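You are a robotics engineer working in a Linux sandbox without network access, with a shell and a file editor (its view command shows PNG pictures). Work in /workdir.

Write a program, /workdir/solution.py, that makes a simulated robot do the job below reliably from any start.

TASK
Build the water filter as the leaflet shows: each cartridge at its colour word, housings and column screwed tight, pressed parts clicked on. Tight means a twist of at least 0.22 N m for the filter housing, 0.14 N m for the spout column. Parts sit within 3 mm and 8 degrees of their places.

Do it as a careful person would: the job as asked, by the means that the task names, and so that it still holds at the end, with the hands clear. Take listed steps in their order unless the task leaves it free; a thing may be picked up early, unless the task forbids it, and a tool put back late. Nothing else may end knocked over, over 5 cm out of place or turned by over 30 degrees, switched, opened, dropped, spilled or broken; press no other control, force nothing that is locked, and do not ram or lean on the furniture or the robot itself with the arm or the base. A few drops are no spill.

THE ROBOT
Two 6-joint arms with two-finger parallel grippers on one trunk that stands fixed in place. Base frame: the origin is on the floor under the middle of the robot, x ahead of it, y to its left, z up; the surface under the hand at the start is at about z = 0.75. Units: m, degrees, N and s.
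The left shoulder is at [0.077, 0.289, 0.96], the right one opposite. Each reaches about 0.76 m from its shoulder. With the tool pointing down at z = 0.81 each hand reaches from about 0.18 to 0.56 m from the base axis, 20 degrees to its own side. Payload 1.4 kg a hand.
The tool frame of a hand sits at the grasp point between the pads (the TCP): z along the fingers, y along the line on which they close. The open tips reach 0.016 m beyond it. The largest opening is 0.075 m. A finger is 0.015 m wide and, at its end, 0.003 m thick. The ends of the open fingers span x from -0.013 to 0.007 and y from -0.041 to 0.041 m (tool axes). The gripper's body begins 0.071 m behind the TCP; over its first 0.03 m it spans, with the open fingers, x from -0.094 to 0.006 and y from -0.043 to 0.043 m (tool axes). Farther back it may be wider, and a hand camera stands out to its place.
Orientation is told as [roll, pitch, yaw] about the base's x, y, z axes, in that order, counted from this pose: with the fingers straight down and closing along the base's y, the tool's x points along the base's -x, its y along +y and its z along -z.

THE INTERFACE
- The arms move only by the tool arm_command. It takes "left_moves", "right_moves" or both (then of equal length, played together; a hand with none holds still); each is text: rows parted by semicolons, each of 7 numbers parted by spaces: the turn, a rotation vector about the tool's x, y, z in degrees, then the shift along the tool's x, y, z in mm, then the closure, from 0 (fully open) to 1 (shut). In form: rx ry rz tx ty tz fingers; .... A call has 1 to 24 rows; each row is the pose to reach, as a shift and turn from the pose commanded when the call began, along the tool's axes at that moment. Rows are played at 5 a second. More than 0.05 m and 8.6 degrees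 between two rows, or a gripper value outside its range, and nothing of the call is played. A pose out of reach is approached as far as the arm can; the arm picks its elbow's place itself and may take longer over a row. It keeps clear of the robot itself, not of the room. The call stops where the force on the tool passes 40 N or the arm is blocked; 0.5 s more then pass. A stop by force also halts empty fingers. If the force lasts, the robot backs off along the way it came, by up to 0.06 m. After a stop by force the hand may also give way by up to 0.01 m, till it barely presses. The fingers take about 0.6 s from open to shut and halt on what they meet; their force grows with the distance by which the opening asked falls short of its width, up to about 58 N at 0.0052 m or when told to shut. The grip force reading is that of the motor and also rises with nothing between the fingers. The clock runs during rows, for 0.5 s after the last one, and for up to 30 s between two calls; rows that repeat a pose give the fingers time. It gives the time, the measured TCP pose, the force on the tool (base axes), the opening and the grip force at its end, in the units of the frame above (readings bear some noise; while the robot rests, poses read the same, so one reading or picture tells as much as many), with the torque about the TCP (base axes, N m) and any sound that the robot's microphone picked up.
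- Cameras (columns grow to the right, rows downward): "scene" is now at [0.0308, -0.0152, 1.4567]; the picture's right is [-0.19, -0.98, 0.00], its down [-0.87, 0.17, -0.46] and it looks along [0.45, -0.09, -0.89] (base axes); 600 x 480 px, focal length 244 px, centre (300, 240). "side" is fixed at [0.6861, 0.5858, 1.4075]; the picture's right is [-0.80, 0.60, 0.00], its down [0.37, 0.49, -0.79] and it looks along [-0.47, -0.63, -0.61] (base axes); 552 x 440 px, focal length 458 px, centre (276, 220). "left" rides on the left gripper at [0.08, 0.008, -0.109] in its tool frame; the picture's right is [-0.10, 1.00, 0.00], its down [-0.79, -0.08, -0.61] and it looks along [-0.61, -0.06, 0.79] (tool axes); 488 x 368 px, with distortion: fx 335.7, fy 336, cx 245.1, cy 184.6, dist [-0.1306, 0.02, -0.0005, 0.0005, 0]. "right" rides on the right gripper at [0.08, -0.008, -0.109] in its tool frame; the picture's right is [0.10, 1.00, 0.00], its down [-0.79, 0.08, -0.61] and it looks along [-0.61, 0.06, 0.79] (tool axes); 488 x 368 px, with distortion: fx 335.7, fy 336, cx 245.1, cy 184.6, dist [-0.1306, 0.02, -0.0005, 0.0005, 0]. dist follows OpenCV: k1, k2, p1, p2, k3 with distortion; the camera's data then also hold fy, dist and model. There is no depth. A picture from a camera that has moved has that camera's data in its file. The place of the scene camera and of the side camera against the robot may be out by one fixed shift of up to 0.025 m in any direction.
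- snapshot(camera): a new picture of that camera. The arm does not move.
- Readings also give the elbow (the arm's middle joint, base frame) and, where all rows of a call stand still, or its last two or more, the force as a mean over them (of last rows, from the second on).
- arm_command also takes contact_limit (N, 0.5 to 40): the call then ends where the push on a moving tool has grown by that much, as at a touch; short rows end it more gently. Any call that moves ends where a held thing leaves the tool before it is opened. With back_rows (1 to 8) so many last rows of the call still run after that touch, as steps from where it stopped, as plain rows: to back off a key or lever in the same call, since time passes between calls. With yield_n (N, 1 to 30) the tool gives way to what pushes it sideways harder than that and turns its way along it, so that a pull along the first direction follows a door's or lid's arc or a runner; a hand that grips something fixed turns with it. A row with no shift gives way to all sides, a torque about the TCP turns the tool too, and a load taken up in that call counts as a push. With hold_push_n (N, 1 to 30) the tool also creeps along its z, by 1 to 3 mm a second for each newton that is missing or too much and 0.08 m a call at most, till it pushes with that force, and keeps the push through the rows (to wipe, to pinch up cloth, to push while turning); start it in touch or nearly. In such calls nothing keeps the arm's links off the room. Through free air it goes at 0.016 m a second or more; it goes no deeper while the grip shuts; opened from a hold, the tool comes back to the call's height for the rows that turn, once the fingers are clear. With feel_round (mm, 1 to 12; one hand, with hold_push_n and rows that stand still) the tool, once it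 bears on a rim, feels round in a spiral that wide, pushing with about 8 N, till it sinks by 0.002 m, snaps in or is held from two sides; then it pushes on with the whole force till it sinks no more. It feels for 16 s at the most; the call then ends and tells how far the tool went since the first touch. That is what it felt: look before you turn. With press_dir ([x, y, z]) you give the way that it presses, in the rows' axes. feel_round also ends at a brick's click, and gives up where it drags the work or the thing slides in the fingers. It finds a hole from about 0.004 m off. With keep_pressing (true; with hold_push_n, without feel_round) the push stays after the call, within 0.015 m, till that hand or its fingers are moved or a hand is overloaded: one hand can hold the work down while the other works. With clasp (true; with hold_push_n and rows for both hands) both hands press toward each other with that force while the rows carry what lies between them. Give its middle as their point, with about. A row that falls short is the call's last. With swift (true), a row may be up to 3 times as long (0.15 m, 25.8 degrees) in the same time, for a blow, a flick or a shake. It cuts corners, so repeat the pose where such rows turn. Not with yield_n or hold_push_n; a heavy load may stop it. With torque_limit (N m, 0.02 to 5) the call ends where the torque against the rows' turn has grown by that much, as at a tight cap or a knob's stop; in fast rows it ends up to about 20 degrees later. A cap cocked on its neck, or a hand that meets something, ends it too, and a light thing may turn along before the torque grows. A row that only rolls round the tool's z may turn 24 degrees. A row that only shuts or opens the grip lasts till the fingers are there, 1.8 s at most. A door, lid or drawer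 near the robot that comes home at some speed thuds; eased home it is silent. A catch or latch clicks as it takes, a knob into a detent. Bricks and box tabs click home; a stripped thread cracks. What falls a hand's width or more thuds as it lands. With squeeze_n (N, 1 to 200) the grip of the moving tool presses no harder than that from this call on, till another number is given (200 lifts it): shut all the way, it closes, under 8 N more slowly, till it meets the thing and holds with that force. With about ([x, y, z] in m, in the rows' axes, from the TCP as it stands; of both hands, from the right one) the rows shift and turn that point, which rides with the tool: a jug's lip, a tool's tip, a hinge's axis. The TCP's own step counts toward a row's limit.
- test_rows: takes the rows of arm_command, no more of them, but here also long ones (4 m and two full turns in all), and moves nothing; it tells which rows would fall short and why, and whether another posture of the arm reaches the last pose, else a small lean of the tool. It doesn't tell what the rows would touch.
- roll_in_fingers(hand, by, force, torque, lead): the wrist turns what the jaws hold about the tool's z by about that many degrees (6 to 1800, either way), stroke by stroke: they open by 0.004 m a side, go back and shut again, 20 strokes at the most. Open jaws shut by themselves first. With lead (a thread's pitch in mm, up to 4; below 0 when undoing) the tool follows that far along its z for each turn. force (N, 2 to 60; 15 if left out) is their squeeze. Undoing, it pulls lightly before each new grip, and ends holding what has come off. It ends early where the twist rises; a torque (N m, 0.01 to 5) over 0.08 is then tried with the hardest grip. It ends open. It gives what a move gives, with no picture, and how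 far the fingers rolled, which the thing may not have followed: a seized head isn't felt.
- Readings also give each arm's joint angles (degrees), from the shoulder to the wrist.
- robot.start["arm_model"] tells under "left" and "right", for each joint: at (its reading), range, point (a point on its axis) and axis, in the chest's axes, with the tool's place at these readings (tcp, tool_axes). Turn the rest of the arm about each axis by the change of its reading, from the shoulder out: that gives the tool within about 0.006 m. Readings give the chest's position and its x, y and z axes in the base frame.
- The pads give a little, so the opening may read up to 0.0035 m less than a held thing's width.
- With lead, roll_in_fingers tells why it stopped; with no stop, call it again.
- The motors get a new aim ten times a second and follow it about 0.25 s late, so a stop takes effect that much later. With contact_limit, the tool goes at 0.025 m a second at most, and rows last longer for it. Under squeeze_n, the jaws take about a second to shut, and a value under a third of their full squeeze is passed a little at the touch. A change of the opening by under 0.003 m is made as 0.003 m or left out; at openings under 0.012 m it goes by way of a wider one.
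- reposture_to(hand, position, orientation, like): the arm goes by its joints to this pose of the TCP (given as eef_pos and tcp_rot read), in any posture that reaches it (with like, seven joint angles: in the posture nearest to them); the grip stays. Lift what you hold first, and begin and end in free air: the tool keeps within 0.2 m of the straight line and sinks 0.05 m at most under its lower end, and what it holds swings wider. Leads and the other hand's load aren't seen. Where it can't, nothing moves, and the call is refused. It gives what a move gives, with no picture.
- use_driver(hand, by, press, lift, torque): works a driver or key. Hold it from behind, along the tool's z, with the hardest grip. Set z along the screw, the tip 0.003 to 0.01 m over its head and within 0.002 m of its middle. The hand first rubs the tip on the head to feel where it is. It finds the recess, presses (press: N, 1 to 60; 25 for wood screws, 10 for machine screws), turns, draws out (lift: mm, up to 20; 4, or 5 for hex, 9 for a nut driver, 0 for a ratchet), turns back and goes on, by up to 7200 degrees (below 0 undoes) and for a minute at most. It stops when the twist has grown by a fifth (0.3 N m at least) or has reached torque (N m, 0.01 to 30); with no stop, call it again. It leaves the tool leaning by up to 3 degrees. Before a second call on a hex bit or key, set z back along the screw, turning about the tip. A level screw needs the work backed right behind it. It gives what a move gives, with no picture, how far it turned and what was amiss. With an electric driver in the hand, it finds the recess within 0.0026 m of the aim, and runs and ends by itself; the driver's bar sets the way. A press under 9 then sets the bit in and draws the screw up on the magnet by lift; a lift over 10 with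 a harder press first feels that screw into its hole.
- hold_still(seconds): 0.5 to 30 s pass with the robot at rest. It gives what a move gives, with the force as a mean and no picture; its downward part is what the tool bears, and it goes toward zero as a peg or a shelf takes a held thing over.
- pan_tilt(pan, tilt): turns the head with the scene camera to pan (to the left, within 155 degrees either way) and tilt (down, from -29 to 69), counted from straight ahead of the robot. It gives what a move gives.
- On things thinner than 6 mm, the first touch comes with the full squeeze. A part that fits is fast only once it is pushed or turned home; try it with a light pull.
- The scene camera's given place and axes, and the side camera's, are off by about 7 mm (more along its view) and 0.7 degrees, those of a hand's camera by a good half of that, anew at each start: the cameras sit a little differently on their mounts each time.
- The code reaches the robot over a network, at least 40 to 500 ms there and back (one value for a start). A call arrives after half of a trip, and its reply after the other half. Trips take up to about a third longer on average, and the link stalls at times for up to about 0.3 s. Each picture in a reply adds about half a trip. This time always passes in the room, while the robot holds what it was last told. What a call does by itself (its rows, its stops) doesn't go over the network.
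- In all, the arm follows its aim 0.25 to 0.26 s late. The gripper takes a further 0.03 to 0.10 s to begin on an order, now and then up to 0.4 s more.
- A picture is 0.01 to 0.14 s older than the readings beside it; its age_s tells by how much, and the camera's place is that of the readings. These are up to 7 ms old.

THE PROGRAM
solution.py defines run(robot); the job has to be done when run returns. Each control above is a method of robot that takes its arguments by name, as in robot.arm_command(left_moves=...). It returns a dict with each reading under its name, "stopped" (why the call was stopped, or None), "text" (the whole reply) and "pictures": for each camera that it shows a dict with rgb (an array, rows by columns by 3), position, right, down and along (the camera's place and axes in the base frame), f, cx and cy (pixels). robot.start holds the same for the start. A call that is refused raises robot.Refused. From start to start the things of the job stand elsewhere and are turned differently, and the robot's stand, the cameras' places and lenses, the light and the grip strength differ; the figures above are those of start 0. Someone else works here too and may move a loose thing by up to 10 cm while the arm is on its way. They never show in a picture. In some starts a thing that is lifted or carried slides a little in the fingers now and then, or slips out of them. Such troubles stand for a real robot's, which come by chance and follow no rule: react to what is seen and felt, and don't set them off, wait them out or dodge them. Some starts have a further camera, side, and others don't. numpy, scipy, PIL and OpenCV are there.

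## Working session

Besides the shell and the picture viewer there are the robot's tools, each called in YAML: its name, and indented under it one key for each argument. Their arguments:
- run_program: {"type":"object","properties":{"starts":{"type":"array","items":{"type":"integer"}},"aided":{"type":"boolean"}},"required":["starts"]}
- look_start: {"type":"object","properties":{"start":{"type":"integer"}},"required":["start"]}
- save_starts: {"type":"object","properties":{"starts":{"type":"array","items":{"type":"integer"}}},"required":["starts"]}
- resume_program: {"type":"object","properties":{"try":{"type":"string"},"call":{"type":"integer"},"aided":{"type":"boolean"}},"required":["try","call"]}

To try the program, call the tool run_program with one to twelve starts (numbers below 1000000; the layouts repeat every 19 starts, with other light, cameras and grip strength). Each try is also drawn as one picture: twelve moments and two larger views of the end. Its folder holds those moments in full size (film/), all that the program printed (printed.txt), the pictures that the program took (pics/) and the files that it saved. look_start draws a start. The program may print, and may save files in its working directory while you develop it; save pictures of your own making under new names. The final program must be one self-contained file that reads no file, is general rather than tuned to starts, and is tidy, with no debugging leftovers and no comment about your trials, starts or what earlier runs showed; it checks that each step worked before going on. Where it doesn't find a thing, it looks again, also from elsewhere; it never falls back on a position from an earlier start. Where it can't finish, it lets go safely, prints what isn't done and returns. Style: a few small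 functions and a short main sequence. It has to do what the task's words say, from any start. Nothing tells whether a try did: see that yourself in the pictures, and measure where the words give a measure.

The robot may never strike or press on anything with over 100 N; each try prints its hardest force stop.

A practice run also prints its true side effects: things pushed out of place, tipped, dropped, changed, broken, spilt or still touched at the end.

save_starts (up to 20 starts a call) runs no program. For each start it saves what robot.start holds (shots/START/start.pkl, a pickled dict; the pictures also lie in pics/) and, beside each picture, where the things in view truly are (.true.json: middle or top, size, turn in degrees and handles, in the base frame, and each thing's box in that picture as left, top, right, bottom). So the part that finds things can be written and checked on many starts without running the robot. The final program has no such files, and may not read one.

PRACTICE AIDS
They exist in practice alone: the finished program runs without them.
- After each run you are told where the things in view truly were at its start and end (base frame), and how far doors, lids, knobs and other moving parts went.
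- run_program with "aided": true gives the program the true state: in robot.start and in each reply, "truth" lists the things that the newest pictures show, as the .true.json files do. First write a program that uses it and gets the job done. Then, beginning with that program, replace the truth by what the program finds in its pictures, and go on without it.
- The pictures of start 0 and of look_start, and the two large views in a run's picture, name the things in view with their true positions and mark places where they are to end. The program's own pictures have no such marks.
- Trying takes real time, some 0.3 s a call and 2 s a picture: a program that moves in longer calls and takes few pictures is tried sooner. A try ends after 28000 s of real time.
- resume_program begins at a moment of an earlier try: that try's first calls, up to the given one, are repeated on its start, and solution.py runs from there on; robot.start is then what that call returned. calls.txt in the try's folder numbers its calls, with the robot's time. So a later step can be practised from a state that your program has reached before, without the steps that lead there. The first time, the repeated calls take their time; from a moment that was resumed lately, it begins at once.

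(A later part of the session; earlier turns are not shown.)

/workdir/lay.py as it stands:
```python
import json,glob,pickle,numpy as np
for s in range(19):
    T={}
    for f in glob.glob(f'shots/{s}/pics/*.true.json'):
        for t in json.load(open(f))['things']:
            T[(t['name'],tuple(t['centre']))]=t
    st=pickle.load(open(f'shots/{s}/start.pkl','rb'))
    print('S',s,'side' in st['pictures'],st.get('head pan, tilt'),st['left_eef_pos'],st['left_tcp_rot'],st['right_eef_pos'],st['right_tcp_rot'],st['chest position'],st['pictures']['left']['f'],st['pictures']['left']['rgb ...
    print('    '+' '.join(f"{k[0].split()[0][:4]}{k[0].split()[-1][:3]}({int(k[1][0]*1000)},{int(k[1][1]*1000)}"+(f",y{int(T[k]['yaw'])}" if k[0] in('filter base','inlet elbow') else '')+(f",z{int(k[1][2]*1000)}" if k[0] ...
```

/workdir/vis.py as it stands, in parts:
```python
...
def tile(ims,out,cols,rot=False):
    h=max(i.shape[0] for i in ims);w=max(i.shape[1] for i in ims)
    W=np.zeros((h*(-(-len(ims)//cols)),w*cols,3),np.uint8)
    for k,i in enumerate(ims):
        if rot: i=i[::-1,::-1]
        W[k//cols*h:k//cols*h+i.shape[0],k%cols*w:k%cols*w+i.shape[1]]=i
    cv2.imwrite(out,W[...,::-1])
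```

```bash
cd /workdir && cat vis.py && cat ba2.py && cat em2.py && python3 lay.py | head -60
```

```text
import numpy as np, cv2, pickle
from scipy.spatial.transform import Rotation as Ro
np.set_printoptions(precision=4,suppress=True,linewidth=200)
R0=np.diag([-1.,1,-1])
def rpy2R(r): return Ro.from_euler('xyz',r,degrees=True).as_matrix()@R0
def T_(R,p):
    T=np.eye(4);T[:3,:3]=R;T[:3,3]=p;return T
def ortho(M):
    u,_,v=np.linalg.svd(M);return u@v
def camT(pic): return T_(ortho(np.array([pic['right'],pic['down'],pic['along']]).T),pic['position'])
def toolT(r,h): return T_(rpy2R(r[h+'_tcp_rot']),r[h+'_eef_pos'])
def expT(x): return T_(Ro.from_rotvec(x[:3]).as_matrix(),x[3:6])
def logT(T): return np.r_[Ro.from_matrix(T[:3,:3]).as_rotvec(),T[:3,3]]
def proj(pic,T,P):
    c=(np.asarray(P)-T[:3,3])@T[:3,:3]; x=c[...,0]/c[...,2]; y=c[...,1]/c[...,2]
    k1,k2,p1,p2,k3=pic.get('dist',np.zeros(5)); r2=x*x+y*y; s=1+k1*r2+k2*r2*r2
    return np.stack([pic['f']*(x*s+2*p1*x*y+p2*(r2+2*x*x))+pic['cx'],pic.get('fy',pic['f'])*(y*s+p1*(r2+2*y*y)+2*p2*x*y)+pic['cy']],-1)
def rays(pic,T,uv):
    K=np.array([[pic['f'],0,pic['cx']],[0,pic.get('fy',pic['f']),pic['cy']],[0,0,1]])
    n=cv2.undistortPoints(np.asarray(uv,float).reshape(-1,1,2),K,np.array(pic.get('dist',np.zeros(5)),float)).reshape(-1,2)
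    return np.c_[n,np.ones(len(n))]@T[:3,:3].T
def onplane(pic,T,uv,z):
    d=rays(pic,T,uv); return T[:3,3]+d*((z-T[2,3])/d[:,2:3])
def snaps(path):
    return [(l[1],l[2],l[3],l[4]['pictures'][l[1]]) for l in pickle.load(open(path,'rb')) if l[0]=='snap']
def show(rgb,out,s=3,box=None,grid=None,gain=1.5,pts=()):
    im=np.clip(rgb*float(gain),0,255).astype(np.uint8); x0,y0,x1,y1=box or (0,0,im.shape[1],im.shape[0])
    im=cv2.resize(im[y0:y1,x0:x1],None,fx=s,fy=s,interpolation=cv2.INTER_CUBIC)
    for P,col in pts:
        for u,v in np.reshape(P,(-1,2)):
            if np.isfinite(u+v) and abs(u)+abs(v)<1e4: cv2.circle(im,(int(((u-x0+.5)*s-.5)*16),int(((v-y0+.5)*s-.5)*16)),14,col,-1,cv2.LINE_AA,4)
    if grid:
        for x in range(-(-x0//grid)*grid,x1,grid): cv2.putText(im,str(x),(int((x-x0+.5)*s),12),0,.4,(255,255,0)); cv2.line(im,(int((x-x0+.5)*s),0),(int((x-x0+.5)*s),20),(255,255,0))
        for y in range(-(-y0//grid)*grid,y1,grid): cv2.putText(im,str(y),(0,int((y-y0+.5)*s)),0,.4,(255,255,0)); cv2.line(im,(0,int((y-y0+.5)*s)),(20,int((y-y0+.5)*s)),(255,255,0))
    if out: cv2.imwrite(out,im[...,::-1])
    return im
def tile(ims,out,cols,rot=False):
    h=max(i.shape[0] for i in ims);w=max(i.shape[1] for i in ims)
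    W=np.zeros((h*(-(-len(ims)//cols)),w*cols,3),np.uint8)
    for k,i in enumerate(ims):
        if rot: i=i[::-1,::-1]
        W[k//cols*h:k//cols*h+i.shape[0],k%cols*w:k%cols*w+i.shape[1]]=i
    cv2.imwrite(out,W[...,::-1])
from vis import *
from scipy.optimize import least_squares
from scipy.ndimage import map_coordinates
from scipy.sparse import lil_matrix
S=[];Ts=[]
for run,c in(('004_start0',(.35,-.09)),('005_start4',(.45,-.04)),('005_start15',(.4,-.04))):
    s=snaps(f'runs/{run}/log.pkl');s=[x for x in s if x[1]=='base']
    B=T_(Ro.from_euler('z',-90,degrees=True).as_matrix(),[*c,.75])
    S+=[(*x,run,B) for x in s];Ts+=[np.linalg.inv(B)@camT(x[3]) for x in s]
for s in S:
    g=s[3]['rgb'].astype(np.float32).mean(2); s[3]['g']=np.log(cv2.GaussianBlur(g,(0,0),.6)+15)
    s[3]['ok']=cv2.erode((cv2.morphologyEx((cv2.GaussianBlur(g,(0,0),1)<.55*np.percentile(g[:150],75)).astype(np.uint8),cv2.MORPH_OPEN,np.ones((9,9)))==0).astype(np.uint8),np.ones((7,7)),borderValue=0)
_,m,lab,tpl=pickle.load(open('ba.pkl','rb'))
names='a sy sz ri ro px py pz pi po H w gz gr'.split();LW=[22,22,22,8,10];RES=.00025
src=open('ba.py').read()
exec(src[src.index('def rect'):src.index('Ts=[np')]);exec(src[src.index('def pts'):src.index('# first view')]);exec(src[src.index('def labels'):src.index('for it,(LL')])
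def fit1(i,LL,L,prior):
    pic,T=S[i][3],Ts[i];lo=labels(pic,T,LL);P,N,G=pts(m);eo=edges(pic,T,P,N,G,L) if L else None
    def res(d):
        Ti=T@expT(d);R=[d*np.array([1,1,1,5,5,5])*prior]
        if lo: R.append((proj(pic,Ti,np.array([[*lab[j],m[10]] for j,_ in lo]))-np.array([u for _,u in lo])).ravel()*3)
        if eo: R.append((((proj(pic,Ti,P)-eo[0])*eo[1]).sum(1))[eo[2]])
        return np.hstack(R)
    o=least_squares(res,np.zeros(6),loss='soft_l1',f_scale=.5,x_scale=.001);Ts[i]=T@expT(o.x);return lo,eo,o
for i in range(len(S)):
    for LL,L,pr in((.025,0,60),(.01,0,30),(.005,4,10),(.003,3,3),(.002,2,3)): lo,eo,o=fit1(i,LL,L,pr)
for it in range(5):
    F=[fit1(i,.002,2,3) for i in range(len(S))]
    good=[i for i,f in enumerate(F) if len(f[0])>=2 and f[1][2].sum()>80 and np.median(abs(f[2].fun))<.5]
    # Schur step on the model
    A=np.eye(24)*300**2;A[[0,1,10],[0,1,10]]=1e14;b=np.zeros(24)
    for i in good:
        lo,eo,_=F[i];pic=S[i][3]
        def res(x):
            mm=m+x[:14];lb=lab+x[14:24].reshape(5,2);Ti=Ts[i]@expT(x[24:])
            return np.r_[(proj(pic,Ti,np.array([[*lb[j],mm[10]] for j,_ in lo]))-np.array([u for _,u in lo])).ravel()*3,(((proj(pic,Ti,pts(mm)[0])-eo[0])*eo[1]).sum(1))[eo[2]]]
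        r=res(np.zeros(30));J=np.array([(res(e*1e-6)-r)/1e-6 for e in np.eye(30)]).T;w=1/(1+(r/.5)**2);H=J.T@(J*w[:,None]);g=J.T@(w*r)
        K=H[:24,24:]@np.linalg.inv(H[24:,24:]);A+=H[:24,:24]-K@H[24:,:24];b+=g[:24]-K@g[24:]
    x=-np.linalg.solve(A,b);m=m+x[:14];lab=lab+x[14:].reshape(5,2)
    F=[fit1(i,.002,2,3) for i in range(len(S))]
    for j in range(5):
        acc=0;n=0
        for i in good:
            if j in[k for k,_ in F[i][0]]:
                d=np.linalg.norm(Ts[i][:3,3]-[*lab[j],.03]);w=((Ts[i][2,3]-.03)/d/d**2)**2
                a=hp(rect(S[i][3],Ts[i],lab[j],LW[j]/1000,.006,m[10])[0]);acc=acc+w*a/a.std();n+=w
        tpl[j]=(acc/n).astype(np.float32)
    print(it,len(good),len(S),np.median(np.hstack([abs(F[i][2].fun) for i in good])).round(3),dict(zip(names,(m*1000).round(2).tolist())))
print(lab*1000)
pickle.dump((Ts,m,lab,tpl,good,[f[2].jac.T@f[2].jac for f in F],[(s[0],s[2],camT(s[3]),s[4],s[5]) for s in S]),open('ba2.pkl','wb'))
acc=0;n=1e-9
for i in good:
    u,v=np.meshgrid(np.arange(-135,135,.2),np.arange(70,-70,-.2));P=np.stack([u/1000,v/1000,np.full(u.shape,.03)],-1);uv=proj(S[i][3],Ts[i],P).astype(np.float32)
    d=np.linalg.norm(P-Ts[i][:3,3],axis=2);w=((Ts[i][2,3]-.03)/d)**6/d**4*cv2.remap(S[i][3]['ok'],uv[...,0],uv[...,1],cv2.INTER_NEAREST)*(((P-Ts[i][:3,3])@Ts[i][:3,2])/d>.7)
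    a=cv2.remap(S[i][3]['g'],uv[...,0],uv[...,1],cv2.INTER_CUBIC);acc=acc+w*(a-np.percentile(S[i][3]['g'],90));n=n+w
im=cv2.cvtColor(np.clip(np.exp(acc/n)*200,0,255).astype(np.uint8),cv2.COLOR_GRAY2BGR)
for x in(-125,-100,0,100,125): cv2.line(im,((x+135)*5,0),((x+135)*5,700),(0,255,255))
for y in(-62.5,0,62.5): cv2.line(im,(0,int((70-y)*5)),(1350,int((70-y)*5)),(0,255,255))
cv2.imwrite('v/a.png',im)
exec(open('em.py').read().split('def fit(use)')[0])
def fit(use,verbose=False):
    N=16+24*len(D);x=np.zeros(N);pr=np.r_[30,300,[100]*6,[100]*6,300,300,np.tile(1/np.r_[[.03]*6,[.008]*3,[.005]*3,[.02]*6,[.01]*3,[.005]*3],len(D))]
    for it in range(6):
        A=np.diag(pr**2);b=pr**2*x;E=[];cost=0
        for o in obs:
            def f(x):
                a,bb=model(x,o,use);return untwist(inv(bb)@a)
            r=f(x);idx=list(range(15))+list(range(16+24*o[0],40+24*o[0]));J=np.zeros((6,N))
            for k in idx: y=x.copy();y[k]+=1e-6;J[:,k]=(f(y)-r)/1e-6
            Xi=inv(o[5]);G=np.array([untwist(Xi@twist(e*1e-6)@o[5])/1e-6 for e in np.eye(6)]).T
            C=inv(o[8])*1.5**2+G@np.diag(np.r_[[.001]*3,[.0004]*3]**2)@G.T;W=inv(C);c=r@W@r;w=1/(1+c/12);cost+=12*np.log(1+c/12)
            A+=w*J.T@W@J;b+=w*J.T@W@r;E.append(inv(G)@r)
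        x=x-np.linalg.solve(A,b)
    E=np.array(E)*np.r_[[57.3]*3,[1000]*3]
    print(use,'cost %.0f'%(cost+((pr*x)**2).sum()),'mad',1.48*np.median(abs(E),0),'scale %.4f dH %.2f dy %.2f'%(x[0],x[1]*1000,x[14]*1000),'bl',np.degrees(x[2:8]),'cmp',np.degrees(x[8:14]))
    if verbose:
        for n,k in enumerate(D): p=x[16+24*n:40+24*n];print(k,np.degrees(p[:9]),p[9:12]*1000,1.48*np.median(abs(E[[o[0]==n for o in obs]]),0))
    return x
S 0 True [-11.2, 62.9] [0.3214, 0.0993, 0.9799] [-1.1, -0.9, -0.1] [0.2944, -0.1566, 0.9985] [0.5, 0.0, 0.0] [0.0001, -0.0, 0.9599] 335.7 (368, 488, 3)
    carbcar(300,115) cartcap(205,115) cartcap(205,205) cartcap(205,295) filtbas(350,-90,y-90,z776) filthou(400,115) filthou(425,299) filthou(519,199) flowlim(308,-281) houssea(384,-475,t12) houssea(384,-273,t8) houssea(411,-383) inleelb(220,-345,y-91) minecar(300,295) sedicar(300,205) spoucol(304,-325)
S 1 True None [0.2832, 0.4344, 1.0081] [0.4, 0.1, 0.0] [0.2411, -0.4888, 1.0042] [-0.6, -0.2, -0.3] [0.0001, -0.0, 0.9598] 335.7 (368, 488, 3)
    carbcar(493,63) cartcap(392,239) cartcap(395,149) cartcap(398,59) filtbas(550,-140,y-90,z776) filthou(590,157) filthou(593,67) filthou(609,269) flowlim(486,-336) houssea(586,-528) houssea(590,-348) houssea(664,-197) inleelb(397,-399,y-91) inlestr(391,-334) minecar(486,243) sedicar(490,153)
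S 2 True None [0.2921, 0.4171, 0.9769] [0.8, 0.5, 0.1] [0.3417, -0.1988, 0.9789] [0.8, -0.5, 0.1] [-0.0001, -0.0, 0.9601] 335.7 (368, 488, 3)
    carbcar(450,65) cartcap(355,65) cartcap(355,155) cartcap(355,245) filtbas(500,-140,y-90,z776) filthou(527,238) filthou(550,65) filthou(658,180) flowlim(450,-335) houssea(545,-550,t10) houssea(555,-435) houssea(555,-345) inleelb(363,-400,y-90) inlestr(355,-335) minecar(450,245) sedicar(450,155)
S 3 True None [0.3169, 0.1155, 0.9791] [0.2, -0.9, 0.0] [0.3405, -0.2014, 0.9791] [1.0, -0.7, -0.1] [-0.0002, -0.0, 0.96] 335.7 (368, 488, 3)
    carbcar(410,126) cartcap(315,133) cartcap(322,223) cartcap(328,313) filtbas(450,-90,y-90,z776) filthou(510,119) filthou(516,209) filthou(523,299) flowlim(400,-285) houssea(505,-385) houssea(505,-295) houssea(518,-474) inleelb(313,-350,y-90) inlestr(305,-285) minecar(423,306) sedicar(400,254)
S 4 True None [0.3049, 0.1392, 0.979] [-0.2, -0.6, -0.2] [0.3017, -0.1404, 0.9789] [0.8, 0.0, 0.2] [0.0, 0.0, 0.9598] 335.7 (368, 488, 3)
    carbcar(400,165) cartcap(305,165) cartcap(305,255) cartcap(305,345) filtbas(450,-40,y-90,z776) filthou(500,165) filthou(500,255) filthou(623,341) flowlim(400,-235) houssea(505,-425) houssea(505,-335) houssea(505,-245) inleelb(313,-300,y-90) inlestr(305,-235) minecar(400,345) sedicar(390,289)
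S 5 True None [0.2911, 0.1656, 1.0088] [0.9, 0.1, -0.2] [0.265, -0.058, 1.0153] [0.7, -0.1, 0.7] [-0.0001, -0.0001, 0.9599] 335.7 (368, 488, 3)
    carbcar(296,213) cartcap(201,218) cartcap(205,308) cartcap(210,398) filtbas(387,-32,y3,z776) filthou(395,208) filthou(400,298) filthou(428,479) flowlim(300,-185) houssea(378,-204,t8) houssea(405,-375) houssea(405,-285) inleelb(213,-250,y-90) minecar(305,393) sedicar(300,303) spoucol(269,-251)
S 6 True [-21.4, 60.0] [0.3031, 0.3875, 0.9767] [0.8, 1.1, 0.3] [0.3527, -0.3007, 0.9787] [0.5, -0.5, 0.7] [-0.0, -0.0001, 0.9599] 335.7 (368, 488, 3)
    carbcar(400,15) cartcap(305,15) cartcap(305,105) cartcap(305,195) filtbas(450,-190,y-90,z776) filthou(489,184) filthou(500,15) filthou(617,101) flowlim(384,-384) houssea(463,-371,t8) houssea(489,-596) houssea(489,-484) inleelb(297,-450,y-90) inlestr(289,-385) minecar(400,195) sedicar(400,105)
S 7 True None [0.2876, 0.4227, 0.9753] [0.9, 0.7, 0.3] [0.2293, -0.5006, 0.9773] [-0.5, 0.4, -0.2] [-0.0, 0.0, 0.9599] 335.7 (368, 488, 3)
    carbcar(484,74) cartcap(389,83) cartcap(398,172) cartcap(406,262) filtbas(552,-147,y-89,z776) filthou(583,64) filthou(592,222) filthou(712,237) flowlim(500,-335) houssea(605,-435) houssea(623,-350,t12) houssea(645,-523,t2) inleelb(413,-400,y-90) inlestr(405,-335) minecar(501,253) sedicar(492,163)
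S 8 True None [0.279, 0.4363, 0.9756] [0.7, 0.8, 0.2] [0.3238, -0.2219, 0.979] [0.6, 0.4, 0.0] [-0.0, 0.0001, 0.9599] 335.7 (368, 488, 3)
    carbcar(450,115) cartcap(355,115) cartcap(355,205) cartcap(355,295) filtbas(511,-94,y-87,z776) filthou(529,266) filthou(550,115) filthou(675,263) flowlim(450,-285) houssea(555,-385) houssea(572,-488,t8) houssea(589,-303,t1) inleelb(363,-350,y-90) inlestr(355,-285) minecar(450,295) sedicar(417,236)
S 9 True None [0.2515, 0.4769, 0.9763] [0.5, 0.1, 0.3] [0.2732, -0.4455, 0.9761] [-0.3, 0.1, -0.2] [-0.0, 0.0001, 0.96] 335.7 (368, 488, 3)
    carbcar(450,215) cartcap(355,215) cartcap(355,305) cartcap(355,395) filtbas(500,10,y-90,z776) filthou(550,215) filthou(550,305) filthou(703,366) flowlim(450,-185) houssea(509,-184,t8) houssea(555,-285) houssea(583,-379,t1) inleelb(363,-250,y-90) inlestr(355,-185) minecar(450,395) sedicar(442,338)
S 10 True None [0.2928, 0.4171, 0.9763] [0.9, 0.5, 0.3] [0.3102, -0.2439, 0.9791] [0.7, -0.4, 0.1] [0.0001, 0.0001, 0.9599] 335.7 (368, 488, 3)
    carbcar(368,80) cartcap(274,89) cartcap(283,179) cartcap(292,268) filtbas(450,-140,y-90,z776) filthou(468,70) filthou(477,159) filthou(605,211) flowlim(398,-337) houssea(513,-413,t8) houssea(541,-323,t2) houssea(542,-528,t1) inleelb(314,-405,y-87) inlestr(303,-341) minecar(387,259) sedicar(378,169)
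S 11 True [-5.9, 65.9] [0.3012, 0.1505, 0.9788] [0.0, -0.9, -0.2] [0.311, -0.3036, 0.9799] [-0.6, -1.7, 0.0] [-0.0001, -0.0, 0.9599] 335.7 (368, 488, 3)
    carbcar(266,162) cartcap(171,165) cartcap(173,255) cartcap(175,344) filtbas(350,-40,y-90,z776) filthou(366,160) filthou(368,250) filthou(487,331) flowlim(300,-235) houssea(405,-335) houssea(425,-246,t1) houssea(438,-418,t1) inleelb(213,-300,y-90) inlestr(205,-235) minecar(270,342) sedicar(268,252)
S 12 True [3.0, 59.5] [0.294, 0.1581, 0.9794] [-0.8, -0.2, 0.0] [0.3106, -0.1175, 0.9785] [0.5, 0.3, 0.2] [-0.0, 0.0001, 0.9601] 335.7 (368, 488, 3)
    carbcar(425,160) cartcap(329,250) cartcap(329,340) cartcap(330,160) filtbas(455,-44,y-90,z776) filthou(461,484) filthou(524,251) filthou(525,161) flowlim(400,-235) houssea(461,-219,t11) houssea(480,-428,t12) houssea(521,-334) inleelb(313,-300,y-90) inlestr(305,-235) minecar(424,340) sedicar(424,250)
S 13 True None [0.2754, 0.4431, 0.9764] [-0.2, 0.9, 0.1] [0.2467, -0.4788, 0.9772] [0.0, 0.2, -0.3] [-0.0001, 0.0001, 0.96] 335.7 (368, 488, 3)
    carbcar(500,115) cartcap(405,115) cartcap(405,205) cartcap(405,295) filtbas(550,-90,y-90,z776) filthou(600,115) filthou(706,204) filthou(743,346) flowlim(485,-282) houssea(552,-286,t8) houssea(556,-471,t11) houssea(589,-382) inleelb(397,-346,y-90) inlestr(390,-281) minecar(500,295) sedicar(500,205)
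S 14 True None [0.2548, 0.4701, 0.9769] [0.0, 0.3, 0.1] [0.2703, -0.455, 0.9768] [-0.6, 0.6, -0.2] [-0.0002, 0.0001, 0.9598] 335.7 (368, 488, 3)
    carbcar(450,165) cartcap(355,165) cartcap(355,255) cartcap(355,345) filtbas(500,-40,y-90,z776) filthou(544,462) filthou(550,165) filthou(550,255) flowlim(450,-235) houssea(534,-444,t8) houssea(566,-281,t8) houssea(619,-135) inleelb(363,-300,y-90) inlestr(355,-235) minecar(450,345) sedicar(450,255)
S 15 True None [0.2994, 0.1471, 0.9789] [-0.8, -0.3, -0.2] [0.2975, -0.1506, 0.9786] [0.8, -0.1, 0.0] [-0.0, -0.0, 0.96] 335.7 (368, 488, 3)
    carbcar(353,165) cartcap(251,341) cartcap(254,251) cartcap(258,161) filtbas(400,-40,y-90,z776) filthou(421,355) filthou(449,259) filthou(453,169) flowlim(316,-231) houssea(421,-238) houssea(425,-328) houssea(428,-418) inleelb(231,-299,y-88) inlestr(221,-235) minecar(345,345) sedicar(349,255)
S 16 True None [0.2669, 0.4531, 0.9758] [0.8, 0.5, 0.3] [0.3088, -0.13, 0.98] [1.4, -1.0, 0.3] [0.0002, -0.0, 0.96] 335.7 (368, 488, 3)
    carbcar(483,248) cartcap(300,159) cartcap(390,156) cartcap(480,153) filtbas(462,-44,y-88,z776) filthou(307,354) filthou(487,348) filthou(625,292) flowlim(400,-235) houssea(474,-431,t10) houssea(495,-332) houssea(505,-245) inleelb(313,-300,y-90) inlestr(305,-235) minecar(303,254) sedicar(393,251)
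S 17 True None [0.2527, 0.4751, 0.9769] [0.1, -0.1, 0.2] [0.3035, -0.1394, 0.9789] [1.0, -0.4, 0.2] [-0.0002, -0.0001, 0.96] 335.7 (368, 488, 3)
    carbcar(400,165) cartcap(305,165) cartcap(305,255) cartcap(305,345) filtbas(450,-40,y-90,z776) filthou(486,316) filthou(500,165) filthou(592,348) flowlim(400,-235) houssea(478,-381,t13) houssea(497,-216,t12) houssea(562,-132) inleelb(313,-300,y-90) inlestr(305,-235) minecar(400,345) sedicar(400,255)
S 18 True None [0.2889, 0.4198, 0.9772] [0.0, 0.3, 0.3] [0.3443, -0.1991, 0.9786] [-0.4, -0.8, 0.0] [-0.0001, 0.0, 0.96] 335.7 (368, 488, 3)
    carbcar(428,62) cartcap(330,240) cartcap(331,150) cartcap(333,60) filtbas(500,-140,y-90,z776) filthou(506,244) filthou(526,153) filthou(528,63) flowlim(427,-335) houssea(512,-529,t13) houssea(565,-355,t1) houssea(611,-219) inleelb(339,-399,y-91) inlestr(332,-334) minecar(425,242) sedicar(426,152)
```

View /workdir/start0/pics/000_scene.png

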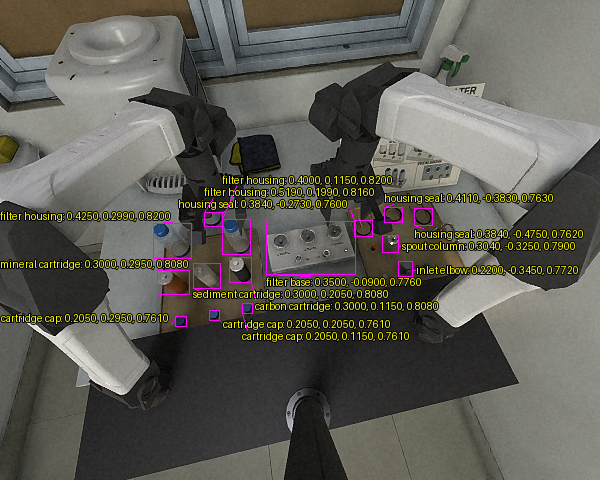

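View /workdir/start0/pics/000_side.png

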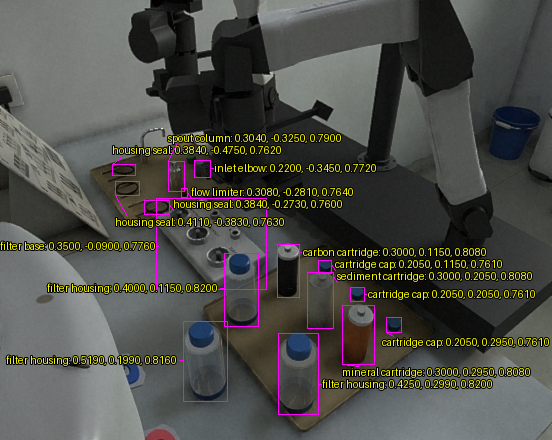

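```bash
cd /workdir && cat ba.py && cat em.py && ls runs runs/002_start5/pics && python3 -c "
import pickle
s=pickle.load(open('shots/4/start.pkl','rb'))
print(s.keys())
print({k:v for k,v in s['pictures']['scene'].items() if k!='rgb'})
import json
print(open('shots/4/pics/000_scene.true.json').read()[:1500])
"
```

```text
from vis import *
from scipy.optimize import least_squares
from scipy.ndimage import map_coordinates
S=snaps('runs/004_start0/log.pkl')
S=[s for s in S if s[1]=='base']+[s for s in S if s[1]!='base'][::3]
B=T_(Ro.from_euler('z',-90,degrees=True).as_matrix(),[.35,-.09,.75])
for s in S:
    g=s[3]['rgb'].astype(np.float32).mean(2); s[3]['g']=np.log(cv2.GaussianBlur(g,(0,0),.6)+15)
    s[3]['ok']=cv2.erode((cv2.morphologyEx((cv2.GaussianBlur(g,(0,0),1)<48).astype(np.uint8),cv2.MORPH_OPEN,np.ones((9,9)))==0).astype(np.uint8),np.ones((7,7)))
names='a sy sz ri ro px py pz pi po H w gz gr'.split()
m=np.array([83,24,45,20.5,23,42,-42,42,7,10.7,30,62.5,51,5.5])/1000
LAB=np.array([(-83,-14),(0,-14),(83,-14),(-14,-46),(18,-46)])/1000; LW=[22,22,22,8,10]
lab=LAB.copy()
def rect(pic,T,c,hw,hh,z,res=.00025):
    u,v=np.meshgrid(np.arange(-hw,hw+res/2,res),np.arange(-hh,hh+res/2,res))
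    uv=proj(pic,T,np.stack([c[0]+u,c[1]+v,np.full(u.shape,z)],-1)).astype(np.float32)
    return cv2.remap(pic['g'],uv[...,0],uv[...,1],cv2.INTER_LINEAR,borderMode=cv2.BORDER_REPLICATE),cv2.remap(pic['ok'],uv[...,0],uv[...,1],cv2.INTER_NEAREST)
def hp(a): return a-cv2.GaussianBlur(a,(0,0),12)
Ts=[np.linalg.inv(B)@camT(s[3]) for s in S]
def pts(m):
    a,sy,sz,ri,ro,px,py,pz,pi,po,H,w,gz,gr=m; P=[];N=[];G=[]
    def circ(x,y,z,r,pol,n):
        t=np.arange(n)*2*np.pi/n; e=np.c_[np.cos(t),np.sin(t),0*t]; P.append(e*r+[x,y,z]);N.append(e);G.append(np.full(n,pol))
    for k in(-1,0,1): circ(k*a,sy,sz,ri,1,36);circ(k*a,sy,sz,ro,-1,36);circ(k*a,sy,gz,gr,-1,12)
    for k in(-1,1): circ(k*px,py,pz,pi,1,18);circ(k*px,py,pz,po,-1,18)
    return np.vstack(P),np.vstack(N),np.hstack(G)
def edges(pic,T,P,N,G,L):
    uv=proj(pic,T,P); t=proj(pic,T,P+np.cross([0,0,1],N)*1e-4)-uv; n=t[:,::-1]*[1,-1]; n/=np.linalg.norm(n,axis=1)[:,None]
    n*=np.sign(((proj(pic,T,P+N*1e-4)-uv)*n).sum(1))[:,None]
    s=np.arange(-L-.5,L+.51,.25); q=uv[:,None]+s[:,None]*n[:,None]
    v=map_coordinates(pic['g'],[q[...,1],q[...,0]],order=3,mode='nearest'); d=(v[:,4:]-v[:,:-4])*G[:,None]; k=d.argmax(1); st=d.max(1)
    ok=(map_coordinates(pic['ok'],[uv[:,1],uv[:,0]],order=0)>0)&(st>.04)&(k>0)&(k<d.shape[1]-1)
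    return uv+s[k+2][:,None]*n,n,ok
# first view by hand
h,_,r,pic=S[6]; T=Ts[6]
q=np.array([(346,551),(770,549),(1201,545),(689,711),(852,709),(768,335),(1223,332),(321,342),(545,689),(993,686)],float)
uv=proj(pic,T,np.c_[q[:,0]/5000-.15,.09-q[:,1]/5000,np.full(len(q),.03)])
P=np.r_[np.c_[LAB,np.full(5,.03)],[(0,.024,.045),(.083,.024,.045),(-.083,.024,.045),(-.042,-.042,.042),(.042,-.042,.042)]]
x=least_squares(lambda x:(proj(pic,T@expT(x),P)-uv).ravel(),np.zeros(6)); Ts[6]=T@expT(x.x); print(x.x,x.fun.round(1))
for i in range(len(S)):
    if i!=6 and S[i][0]=='right': Ts[i]=Ts[i]@expT(x.x)
tpl=[hp(rect(pic,Ts[6],c,w/1000,.006,.03)[0]) for c,w in zip(LAB,LW)]
def labels(pic,T,L):
    out=[]
    for j,(c,w) in enumerate(zip(lab,LW)):
        a,ok=rect(pic,T,c,w/1000+L,.006+L,m[10]); r=cv2.matchTemplate(hp(a),tpl[j],cv2.TM_CCOEFF_NORMED); y,x=np.unravel_index(r.argmax(),r.shape)
        if r.max()>.55 and 0<x<r.shape[1]-1 and 0<y<r.shape[0]-1 and ok[y:y+tpl[j].shape[0],x:x+tpl[j].shape[1]][8:-8,8:-8].all():
            dx=(r[y,x-1]-r[y,x+1])/2/(r[y,x-1]+r[y,x+1]-2*r[y,x]);dy=(r[y-1,x]-r[y+1,x])/2/(r[y-1,x]+r[y+1,x]-2*r[y,x])
            out.append((j,proj(pic,T,np.r_[c+np.array([x+dx,y+dy])*.00025-L,m[10]])))
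    return out
for it,(LL,L) in enumerate([(.016,0),(.008,0),(.004,4),(.003,3),(.002,2),(.002,2),(.002,1.5),(.002,1.5)]):
    obs=[(labels(s[3],T,LL),edges(s[3],T,*pts(m),L) if L else None) for s,T in zip(S,Ts)]
    def res(x):
        mm=m+x[:14];lb=lab+x[14:24].reshape(5,2);P=pts(mm)[0]
        R=[x[:24]*(300 if it>2 else 1e5),[(mm[0]-.083)*1e6,(mm[1]-.024)*1e6,(mm[10]-.03)*1e6]]
        for i,(s,T,(lo,eo)) in enumerate(zip(S,Ts,obs)):
            d=x[24+6*i:30+6*i];Ti=T@expT(d); R.append(d*(np.array([1,1,1,5,5,5])*(30 if it<2 else 3)))
            if lo: R.append((proj(s[3],Ti,np.array([[*lb[j],mm[10]] for j,_ in lo]))-np.array([u for _,u in lo])).ravel()*3)
            if eo: R.append((((proj(s[3],Ti,P)-eo[0])*eo[1]).sum(1))[eo[2]])
        return np.hstack(R)
    o=least_squares(res,np.zeros(24+6*len(S)),loss='soft_l1',f_scale=.4,x_scale=.001,max_nfev=8); x=o.x
    m=m+x[:14];lab=lab+x[14:24].reshape(5,2);Ts=[T@expT(x[24+6*i:30+6*i]) for i,T in enumerate(Ts)]
    print(it,np.median(abs(o.fun)).round(3),dict(zip(names,(m*1000).round(2).tolist())))
print(lab*1000,[len(o[0]) for o in obs])
pickle.dump((Ts,m,lab,tpl),open('ba.pkl','wb'))
X=np.linalg.inv(toolT(S[0][2],'right'))@camT(S[0][3])
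for s,T in zip(S,Ts):
    if s[0]!='right':continue
    A=camT(s[3])@np.linalg.inv(X); Tt=B@T@np.linalg.inv(X); e=logT(np.linalg.inv(A)@Tt)
    print(A[:3,3].round(3),s[2]['right_tcp_rot'],np.degrees(e[:3]).round(1),(e[3:]*1000).round(1))
tile([show(S[i][3]['rgb'],None,2,pts=[(proj(S[i][3],Ts[i],pts(m)[0]),(255,0,0)),(proj(S[i][3],Ts[i],[[x,y,.03] for x in np.linspace(-.125,.125,40) for y in(-.0625,.0625)]+[[x,y,.03] for y in np.linspace(-.0625,.0625,20) for x in(-.125,.125)]),(0,255,0))]) for i in (6,10)],'v/a.png',2,True)
exec(open('core0.py').read())
from scipy.optimize import least_squares
Ts,m,lab,tpl,good,Hs,S=pickle.load(open('ba2.pkl','rb'))
def tl(r,h): return frame(Rotation.from_euler('xyz',r[h+'_tcp_rot'],degrees=True).as_matrix()@DOWN,r[h+'_eef_pos'])
def axes(root,q):
    R1=turn(2,q[0]);R4=R1@turn(1,q[1]+q[2]+q[3]);R5=R4@turn(2,q[4]);p2=root+R1@[.02,0,0];p3=p2+R1@turn(1,q[1])@[0,0,UPPER];p4=p3+R1@turn(1,q[1]+q[2])@FORE;w=p4+R4[:,0]*WRIST
    return np.array([root,p2,p3,p4,w,w]),np.array([[0,0,1],R1[:,1],R1[:,1],R1[:,1],R4[:,2],R5[:,0]])
def grav(root,q):
    P,A=axes(root,q);T=fk(root,q);C=[(P[1]+P[2])/2,(P[2]+P[3])/2,P[4],(T@[-.03,0,-.1,1])[:3]];M=[1.3,1.0,.7,.8];first=[1,2,3,5]
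    return np.array([sum(np.cross(c-P[j],[0,0,-9.8*w])@A[j] for c,w,f in zip(C,M,first) if j<=f) for j in range(6)])
D={}
for i in good:
    h,r,C,run,B=S[i];D.setdefault((run,h),[]).append(i)
X={k:twist(np.median([untwist(inv(tl(S[i][1],k[1]))@S[i][2]) for i in v],axis=0)) for k,v in D.items()}
obs=[]
for n,(k,v) in enumerate(D.items()):
    root=np.array([.06,.3 if k[1]=='left' else -.3,.96])
    for i in v:
        q=ik(root,S[i][2]@inv(X[k]));obs.append((n,root,q,S[i][1].get('way',np.zeros(6)),grav(root,q),X[k],S[i][4],Ts[i],Hs[i]))
def model(x,o,use):
    n,root,q,way,g,Xk,B,T,H=o;p=x[16+24*n:40+24*n]
    qq=q+p[:6]+x[2:8]*way*use[0]+x[8:14]*g*use[1]
    if use[2]: qq=qq+p[12:18]*np.sin(q)
    F=fk(root,qq)
    if use[3]: F=frame(p=root)@twist(p[18:24])@frame(p=-root)@F
    Tm=T.copy();Tm[:3,3]=(T[:3,3]-[0,.024,.03])*(1+x[0])+[0,.024,.03+x[1]]+[0,x[14],0]
    return F@Xk@twist(p[6:12]),B@Tm
def fit(use):
    def res(x):
        R=[x[:16]*np.r_[30,300,[100]*6,[100]*6,300,300]]
        for n in range(len(D)): R.append(x[16+24*n:40+24*n]/np.r_[[.03]*6,[.008]*3,[.004]*3,[.02]*6,[.01]*3,[.005]*3])
        for o in obs:
            a,b=model(x,o,use);e=untwist(inv(a@inv(o[5]))@b@inv(o[5]));R.append(e/np.r_[[.004]*3,[.0007]*3])
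        return np.hstack(R)
    o=least_squares(res,np.zeros(16+24*len(D)),loss='soft_l1',x_scale=.001,max_nfev=15);x=o.x
    E=o.fun[16+24*len(D):].reshape(-1,6)*np.r_[[.004*57.3]*3,[.7]*3]
    print(use,'cost %.0f'%o.cost,'rms',np.sqrt((E**2).mean(0)),'scale %.4f dH %.2f dy %.2f'%(x[0],x[1]*1000,x[14]*1000),'bl',np.degrees(x[2:8]),'cmp',np.degrees(x[8:14]))
    return x,E
if __name__=='__main__':
  for use in([0,0,0,0],[1,0,0,0],[1,1,0,0],[1,1,1,0],[1,1,0,1]):
    x,E=fit(use)
    if use in([1,1,0,0],):
        for n,k in enumerate(D): p=x[16+24*n:40+24*n];print(k,np.degrees(p[:9]),p[9:12]*1000,np.sqrt((E[[o[0]==n for o in obs]]**2).mean(0)))
runs:
002_start5
003_start0
004_start0
005_start0
005_start15
005_start4

runs/002_start5/pics:
000_left.json
000_left.png
000_right.json
000_right.png
000_scene.json
000_scene.png
000_side.json
000_side.png
002_right.json
002_right.png
005_right.json
005_right.png
008_right.json
008_right.png
010_right.json
010_right.png
012_right.json
012_right.png
015_right.json
015_right.png
017_right.json
017_right.png
020_right.json
020_right.png
023_right.json
023_right.png
025_right.json
025_right.png
027_right.json
027_right.png
030_right.json
030_right.png
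032_right.json
032_right.png
dict_keys(['stopped', 'text', 'time_s', 'left_eef_pos', 'left_tcp_rot', 'left_ft_force', 'left_ft_torque', 'left_width', 'left_gripper_force', 'left_joint angles', 'left_elbow', 'right_eef_pos', 'right_tcp_rot', 'right_ft_force', 'right_ft_torque', 'right_width', 'right_gripper_force', 'right_joint angles', 'right_elbow', 'chest position', 'chest axes', 'pictures', 'arm_model'])
{'position': array([0.0413, 0.7851, 1.067 ]), 'right': array([-0.8471, -0.5315,  0.    ]), 'down': array([-0.1251,  0.1994, -0.9719]), 'along': array([ 0.5165, -0.8233, -0.2354]), 'f': 634.5, 'cx': 300.0, 'cy': 240.0, 'age_s': 0.091}
{"time_s": 0.0, "things": [{"name": "filter base", "centre": [0.45, -0.04, 0.776], "size": [0.25, 0.126, 0.051], "yaw": -90.0, "tilt": 0, "foot_top_z": [0.75, 0.801], "box": [287, 241, 431, 316]}, {"name": "housing seal", "centre": [0.505, -0.245, 0.763], "size": [0.056, 0.056, 0.004], "yaw": -90.0, "tilt": 0, "foot_top_z": [0.761, 0.765], "box": [376, 241, 401, 251]}, {"name": "sediment cartridge", "centre": [0.39, 0.289, 0.808], "size": [0.038, 0.038, 0.108], "yaw": -13.0, "tilt": 0, "foot_top_z": [0.754, 0.862], "box": [251, 275, 289, 384]}, {"name": "cartridge cap", "centre": [0.305, 0.345, 0.761], "size": [0.024, 0.024, 0.014], "yaw": -90.0, "tilt": 0, "foot_top_z": [0.754, 0.768], "box": [299, 402, 326, 429]}, {"name": "housing seal", "centre": [0.505, -0.335, 0.763], "size": [0.056, 0.056, 0.004], "yaw": -90.0, "tilt": 0, "foot_top_z": [0.761, 0.765], "box": [391, 232, 420, 241]}, {"name": "carbon cartridge", "centre": [0.4, 0.165, 0.808], "size": [0.038, 0.038, 0.108], "yaw": -90.0, "tilt": 0, "foot_top_z": [0.754, 0.862], "box": [306, 248, 340, 341]}, {"name": "cartridge cap", "centre": [0.305, 0.255, 0.761], "size": [0.024, 0.024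, 0.014], "yaw": -90.0, "tilt": 0, "foot_top_z": [0.754, 0.768], "box": [346, 366, 370, 389]}, {"name": "housing seal", "centre": [0.505, -0.425, 0.763], "size": [0.056, 0.056, 0.004], "yaw": -90.0, "tilt": 0, "foot_top_z": [0.761, 0.765], "box": [409, 224, 426, 232]}, {"name": "mineral cartridge", "centre": [0.4, 0.345, 0.808], "size": [0.0
```

```bash
cd /workdir && python3 -c "
from vis import *
import glob
fs=sorted(glob.glob('runs/002_start5/pics/0*_right.png'))[1:]
ims=[np.clip(cv2.imread(f)[...,::-1]*1.4,0,255).astype(np.uint8) for f in fs]
tile(ims[:12],'v/a.png',4,True)
"
```

```text
(no output)
```

View /workdir/v/a.png

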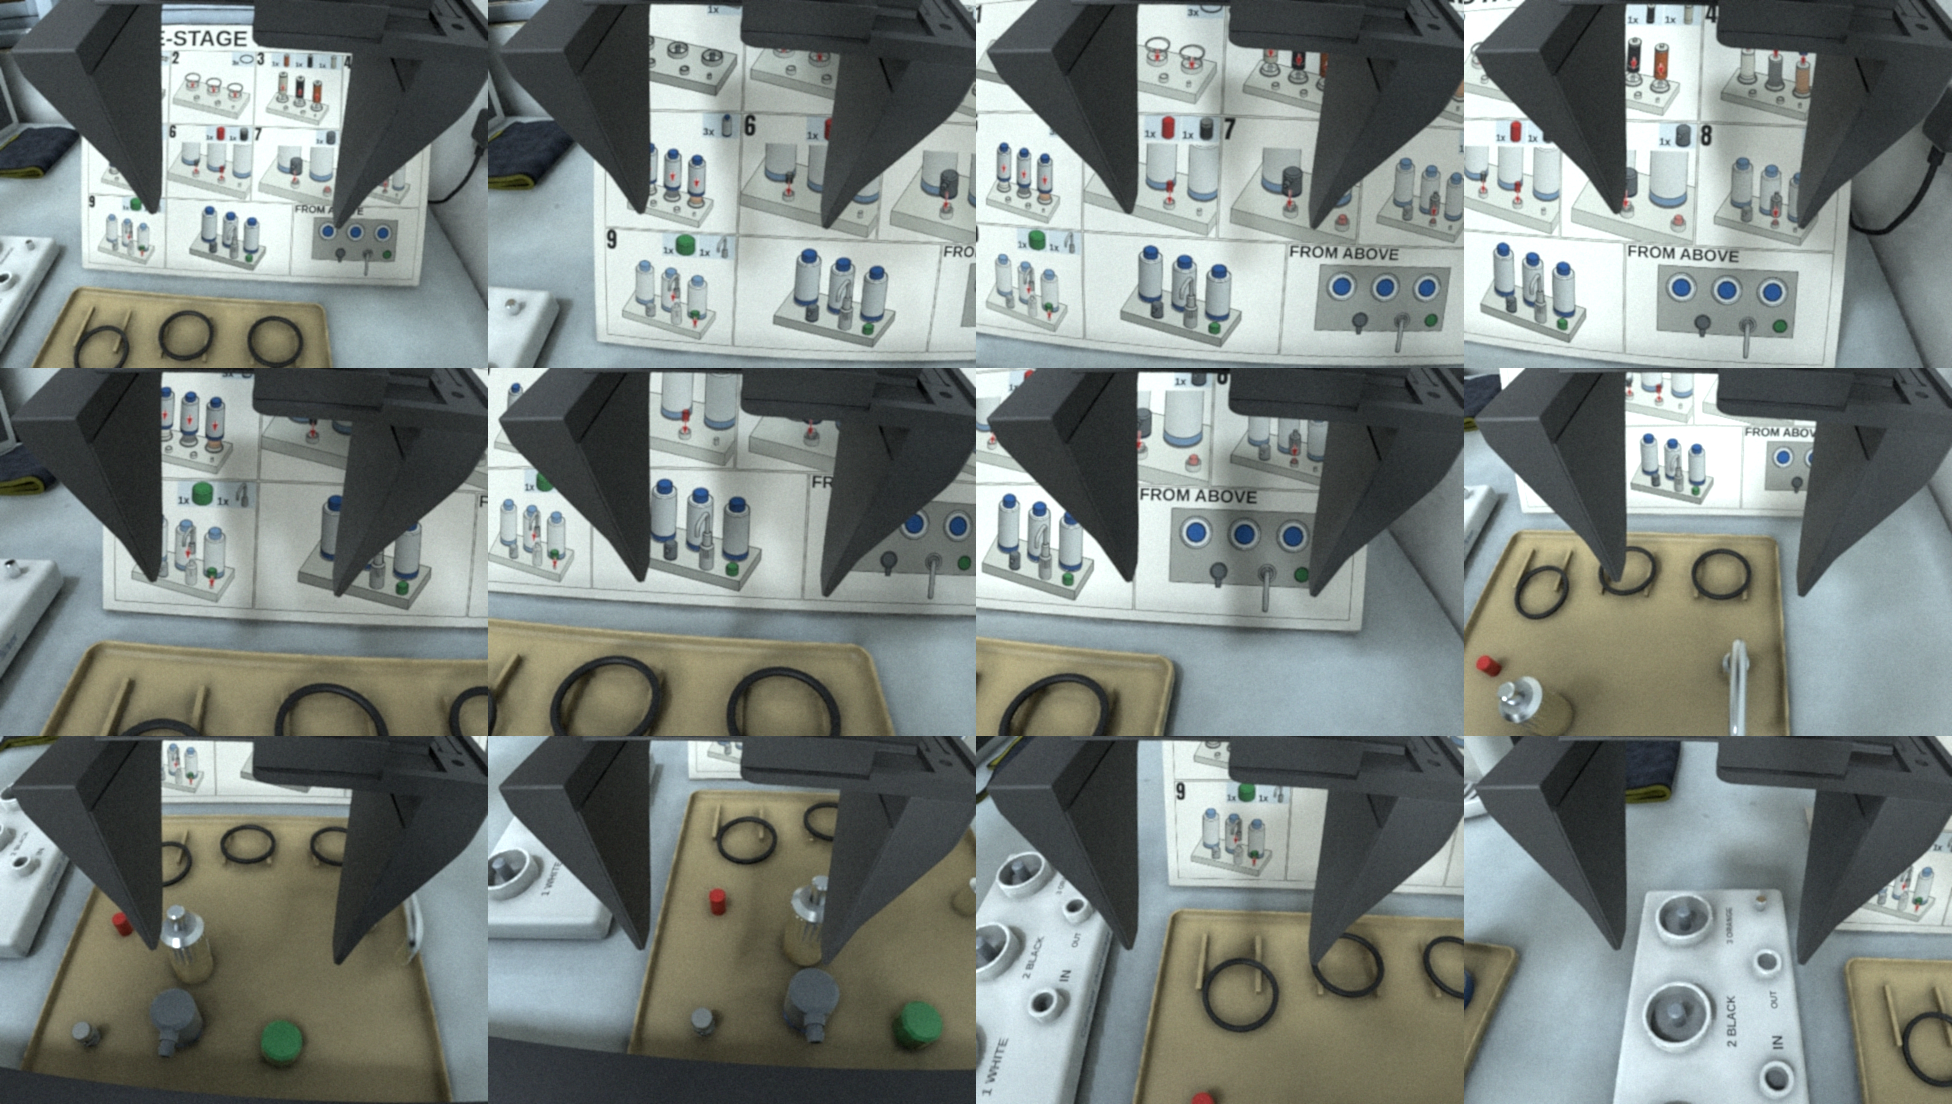

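```bash
cd /workdir && python3 -c "
from vis import *
ims=[]
for s in range(19):
    p=pickle.load(open(f'shots/{s}/start.pkl','rb'))['pictures']
    ims.append(cv2.resize(p['left' if s%2==0 else 'right']['rgb'],None,fx=.75,fy=.75,interpolation=cv2.INTER_AREA))
tile(ims,'v/a.png',5,True)
"
```

```text
(no output)
```

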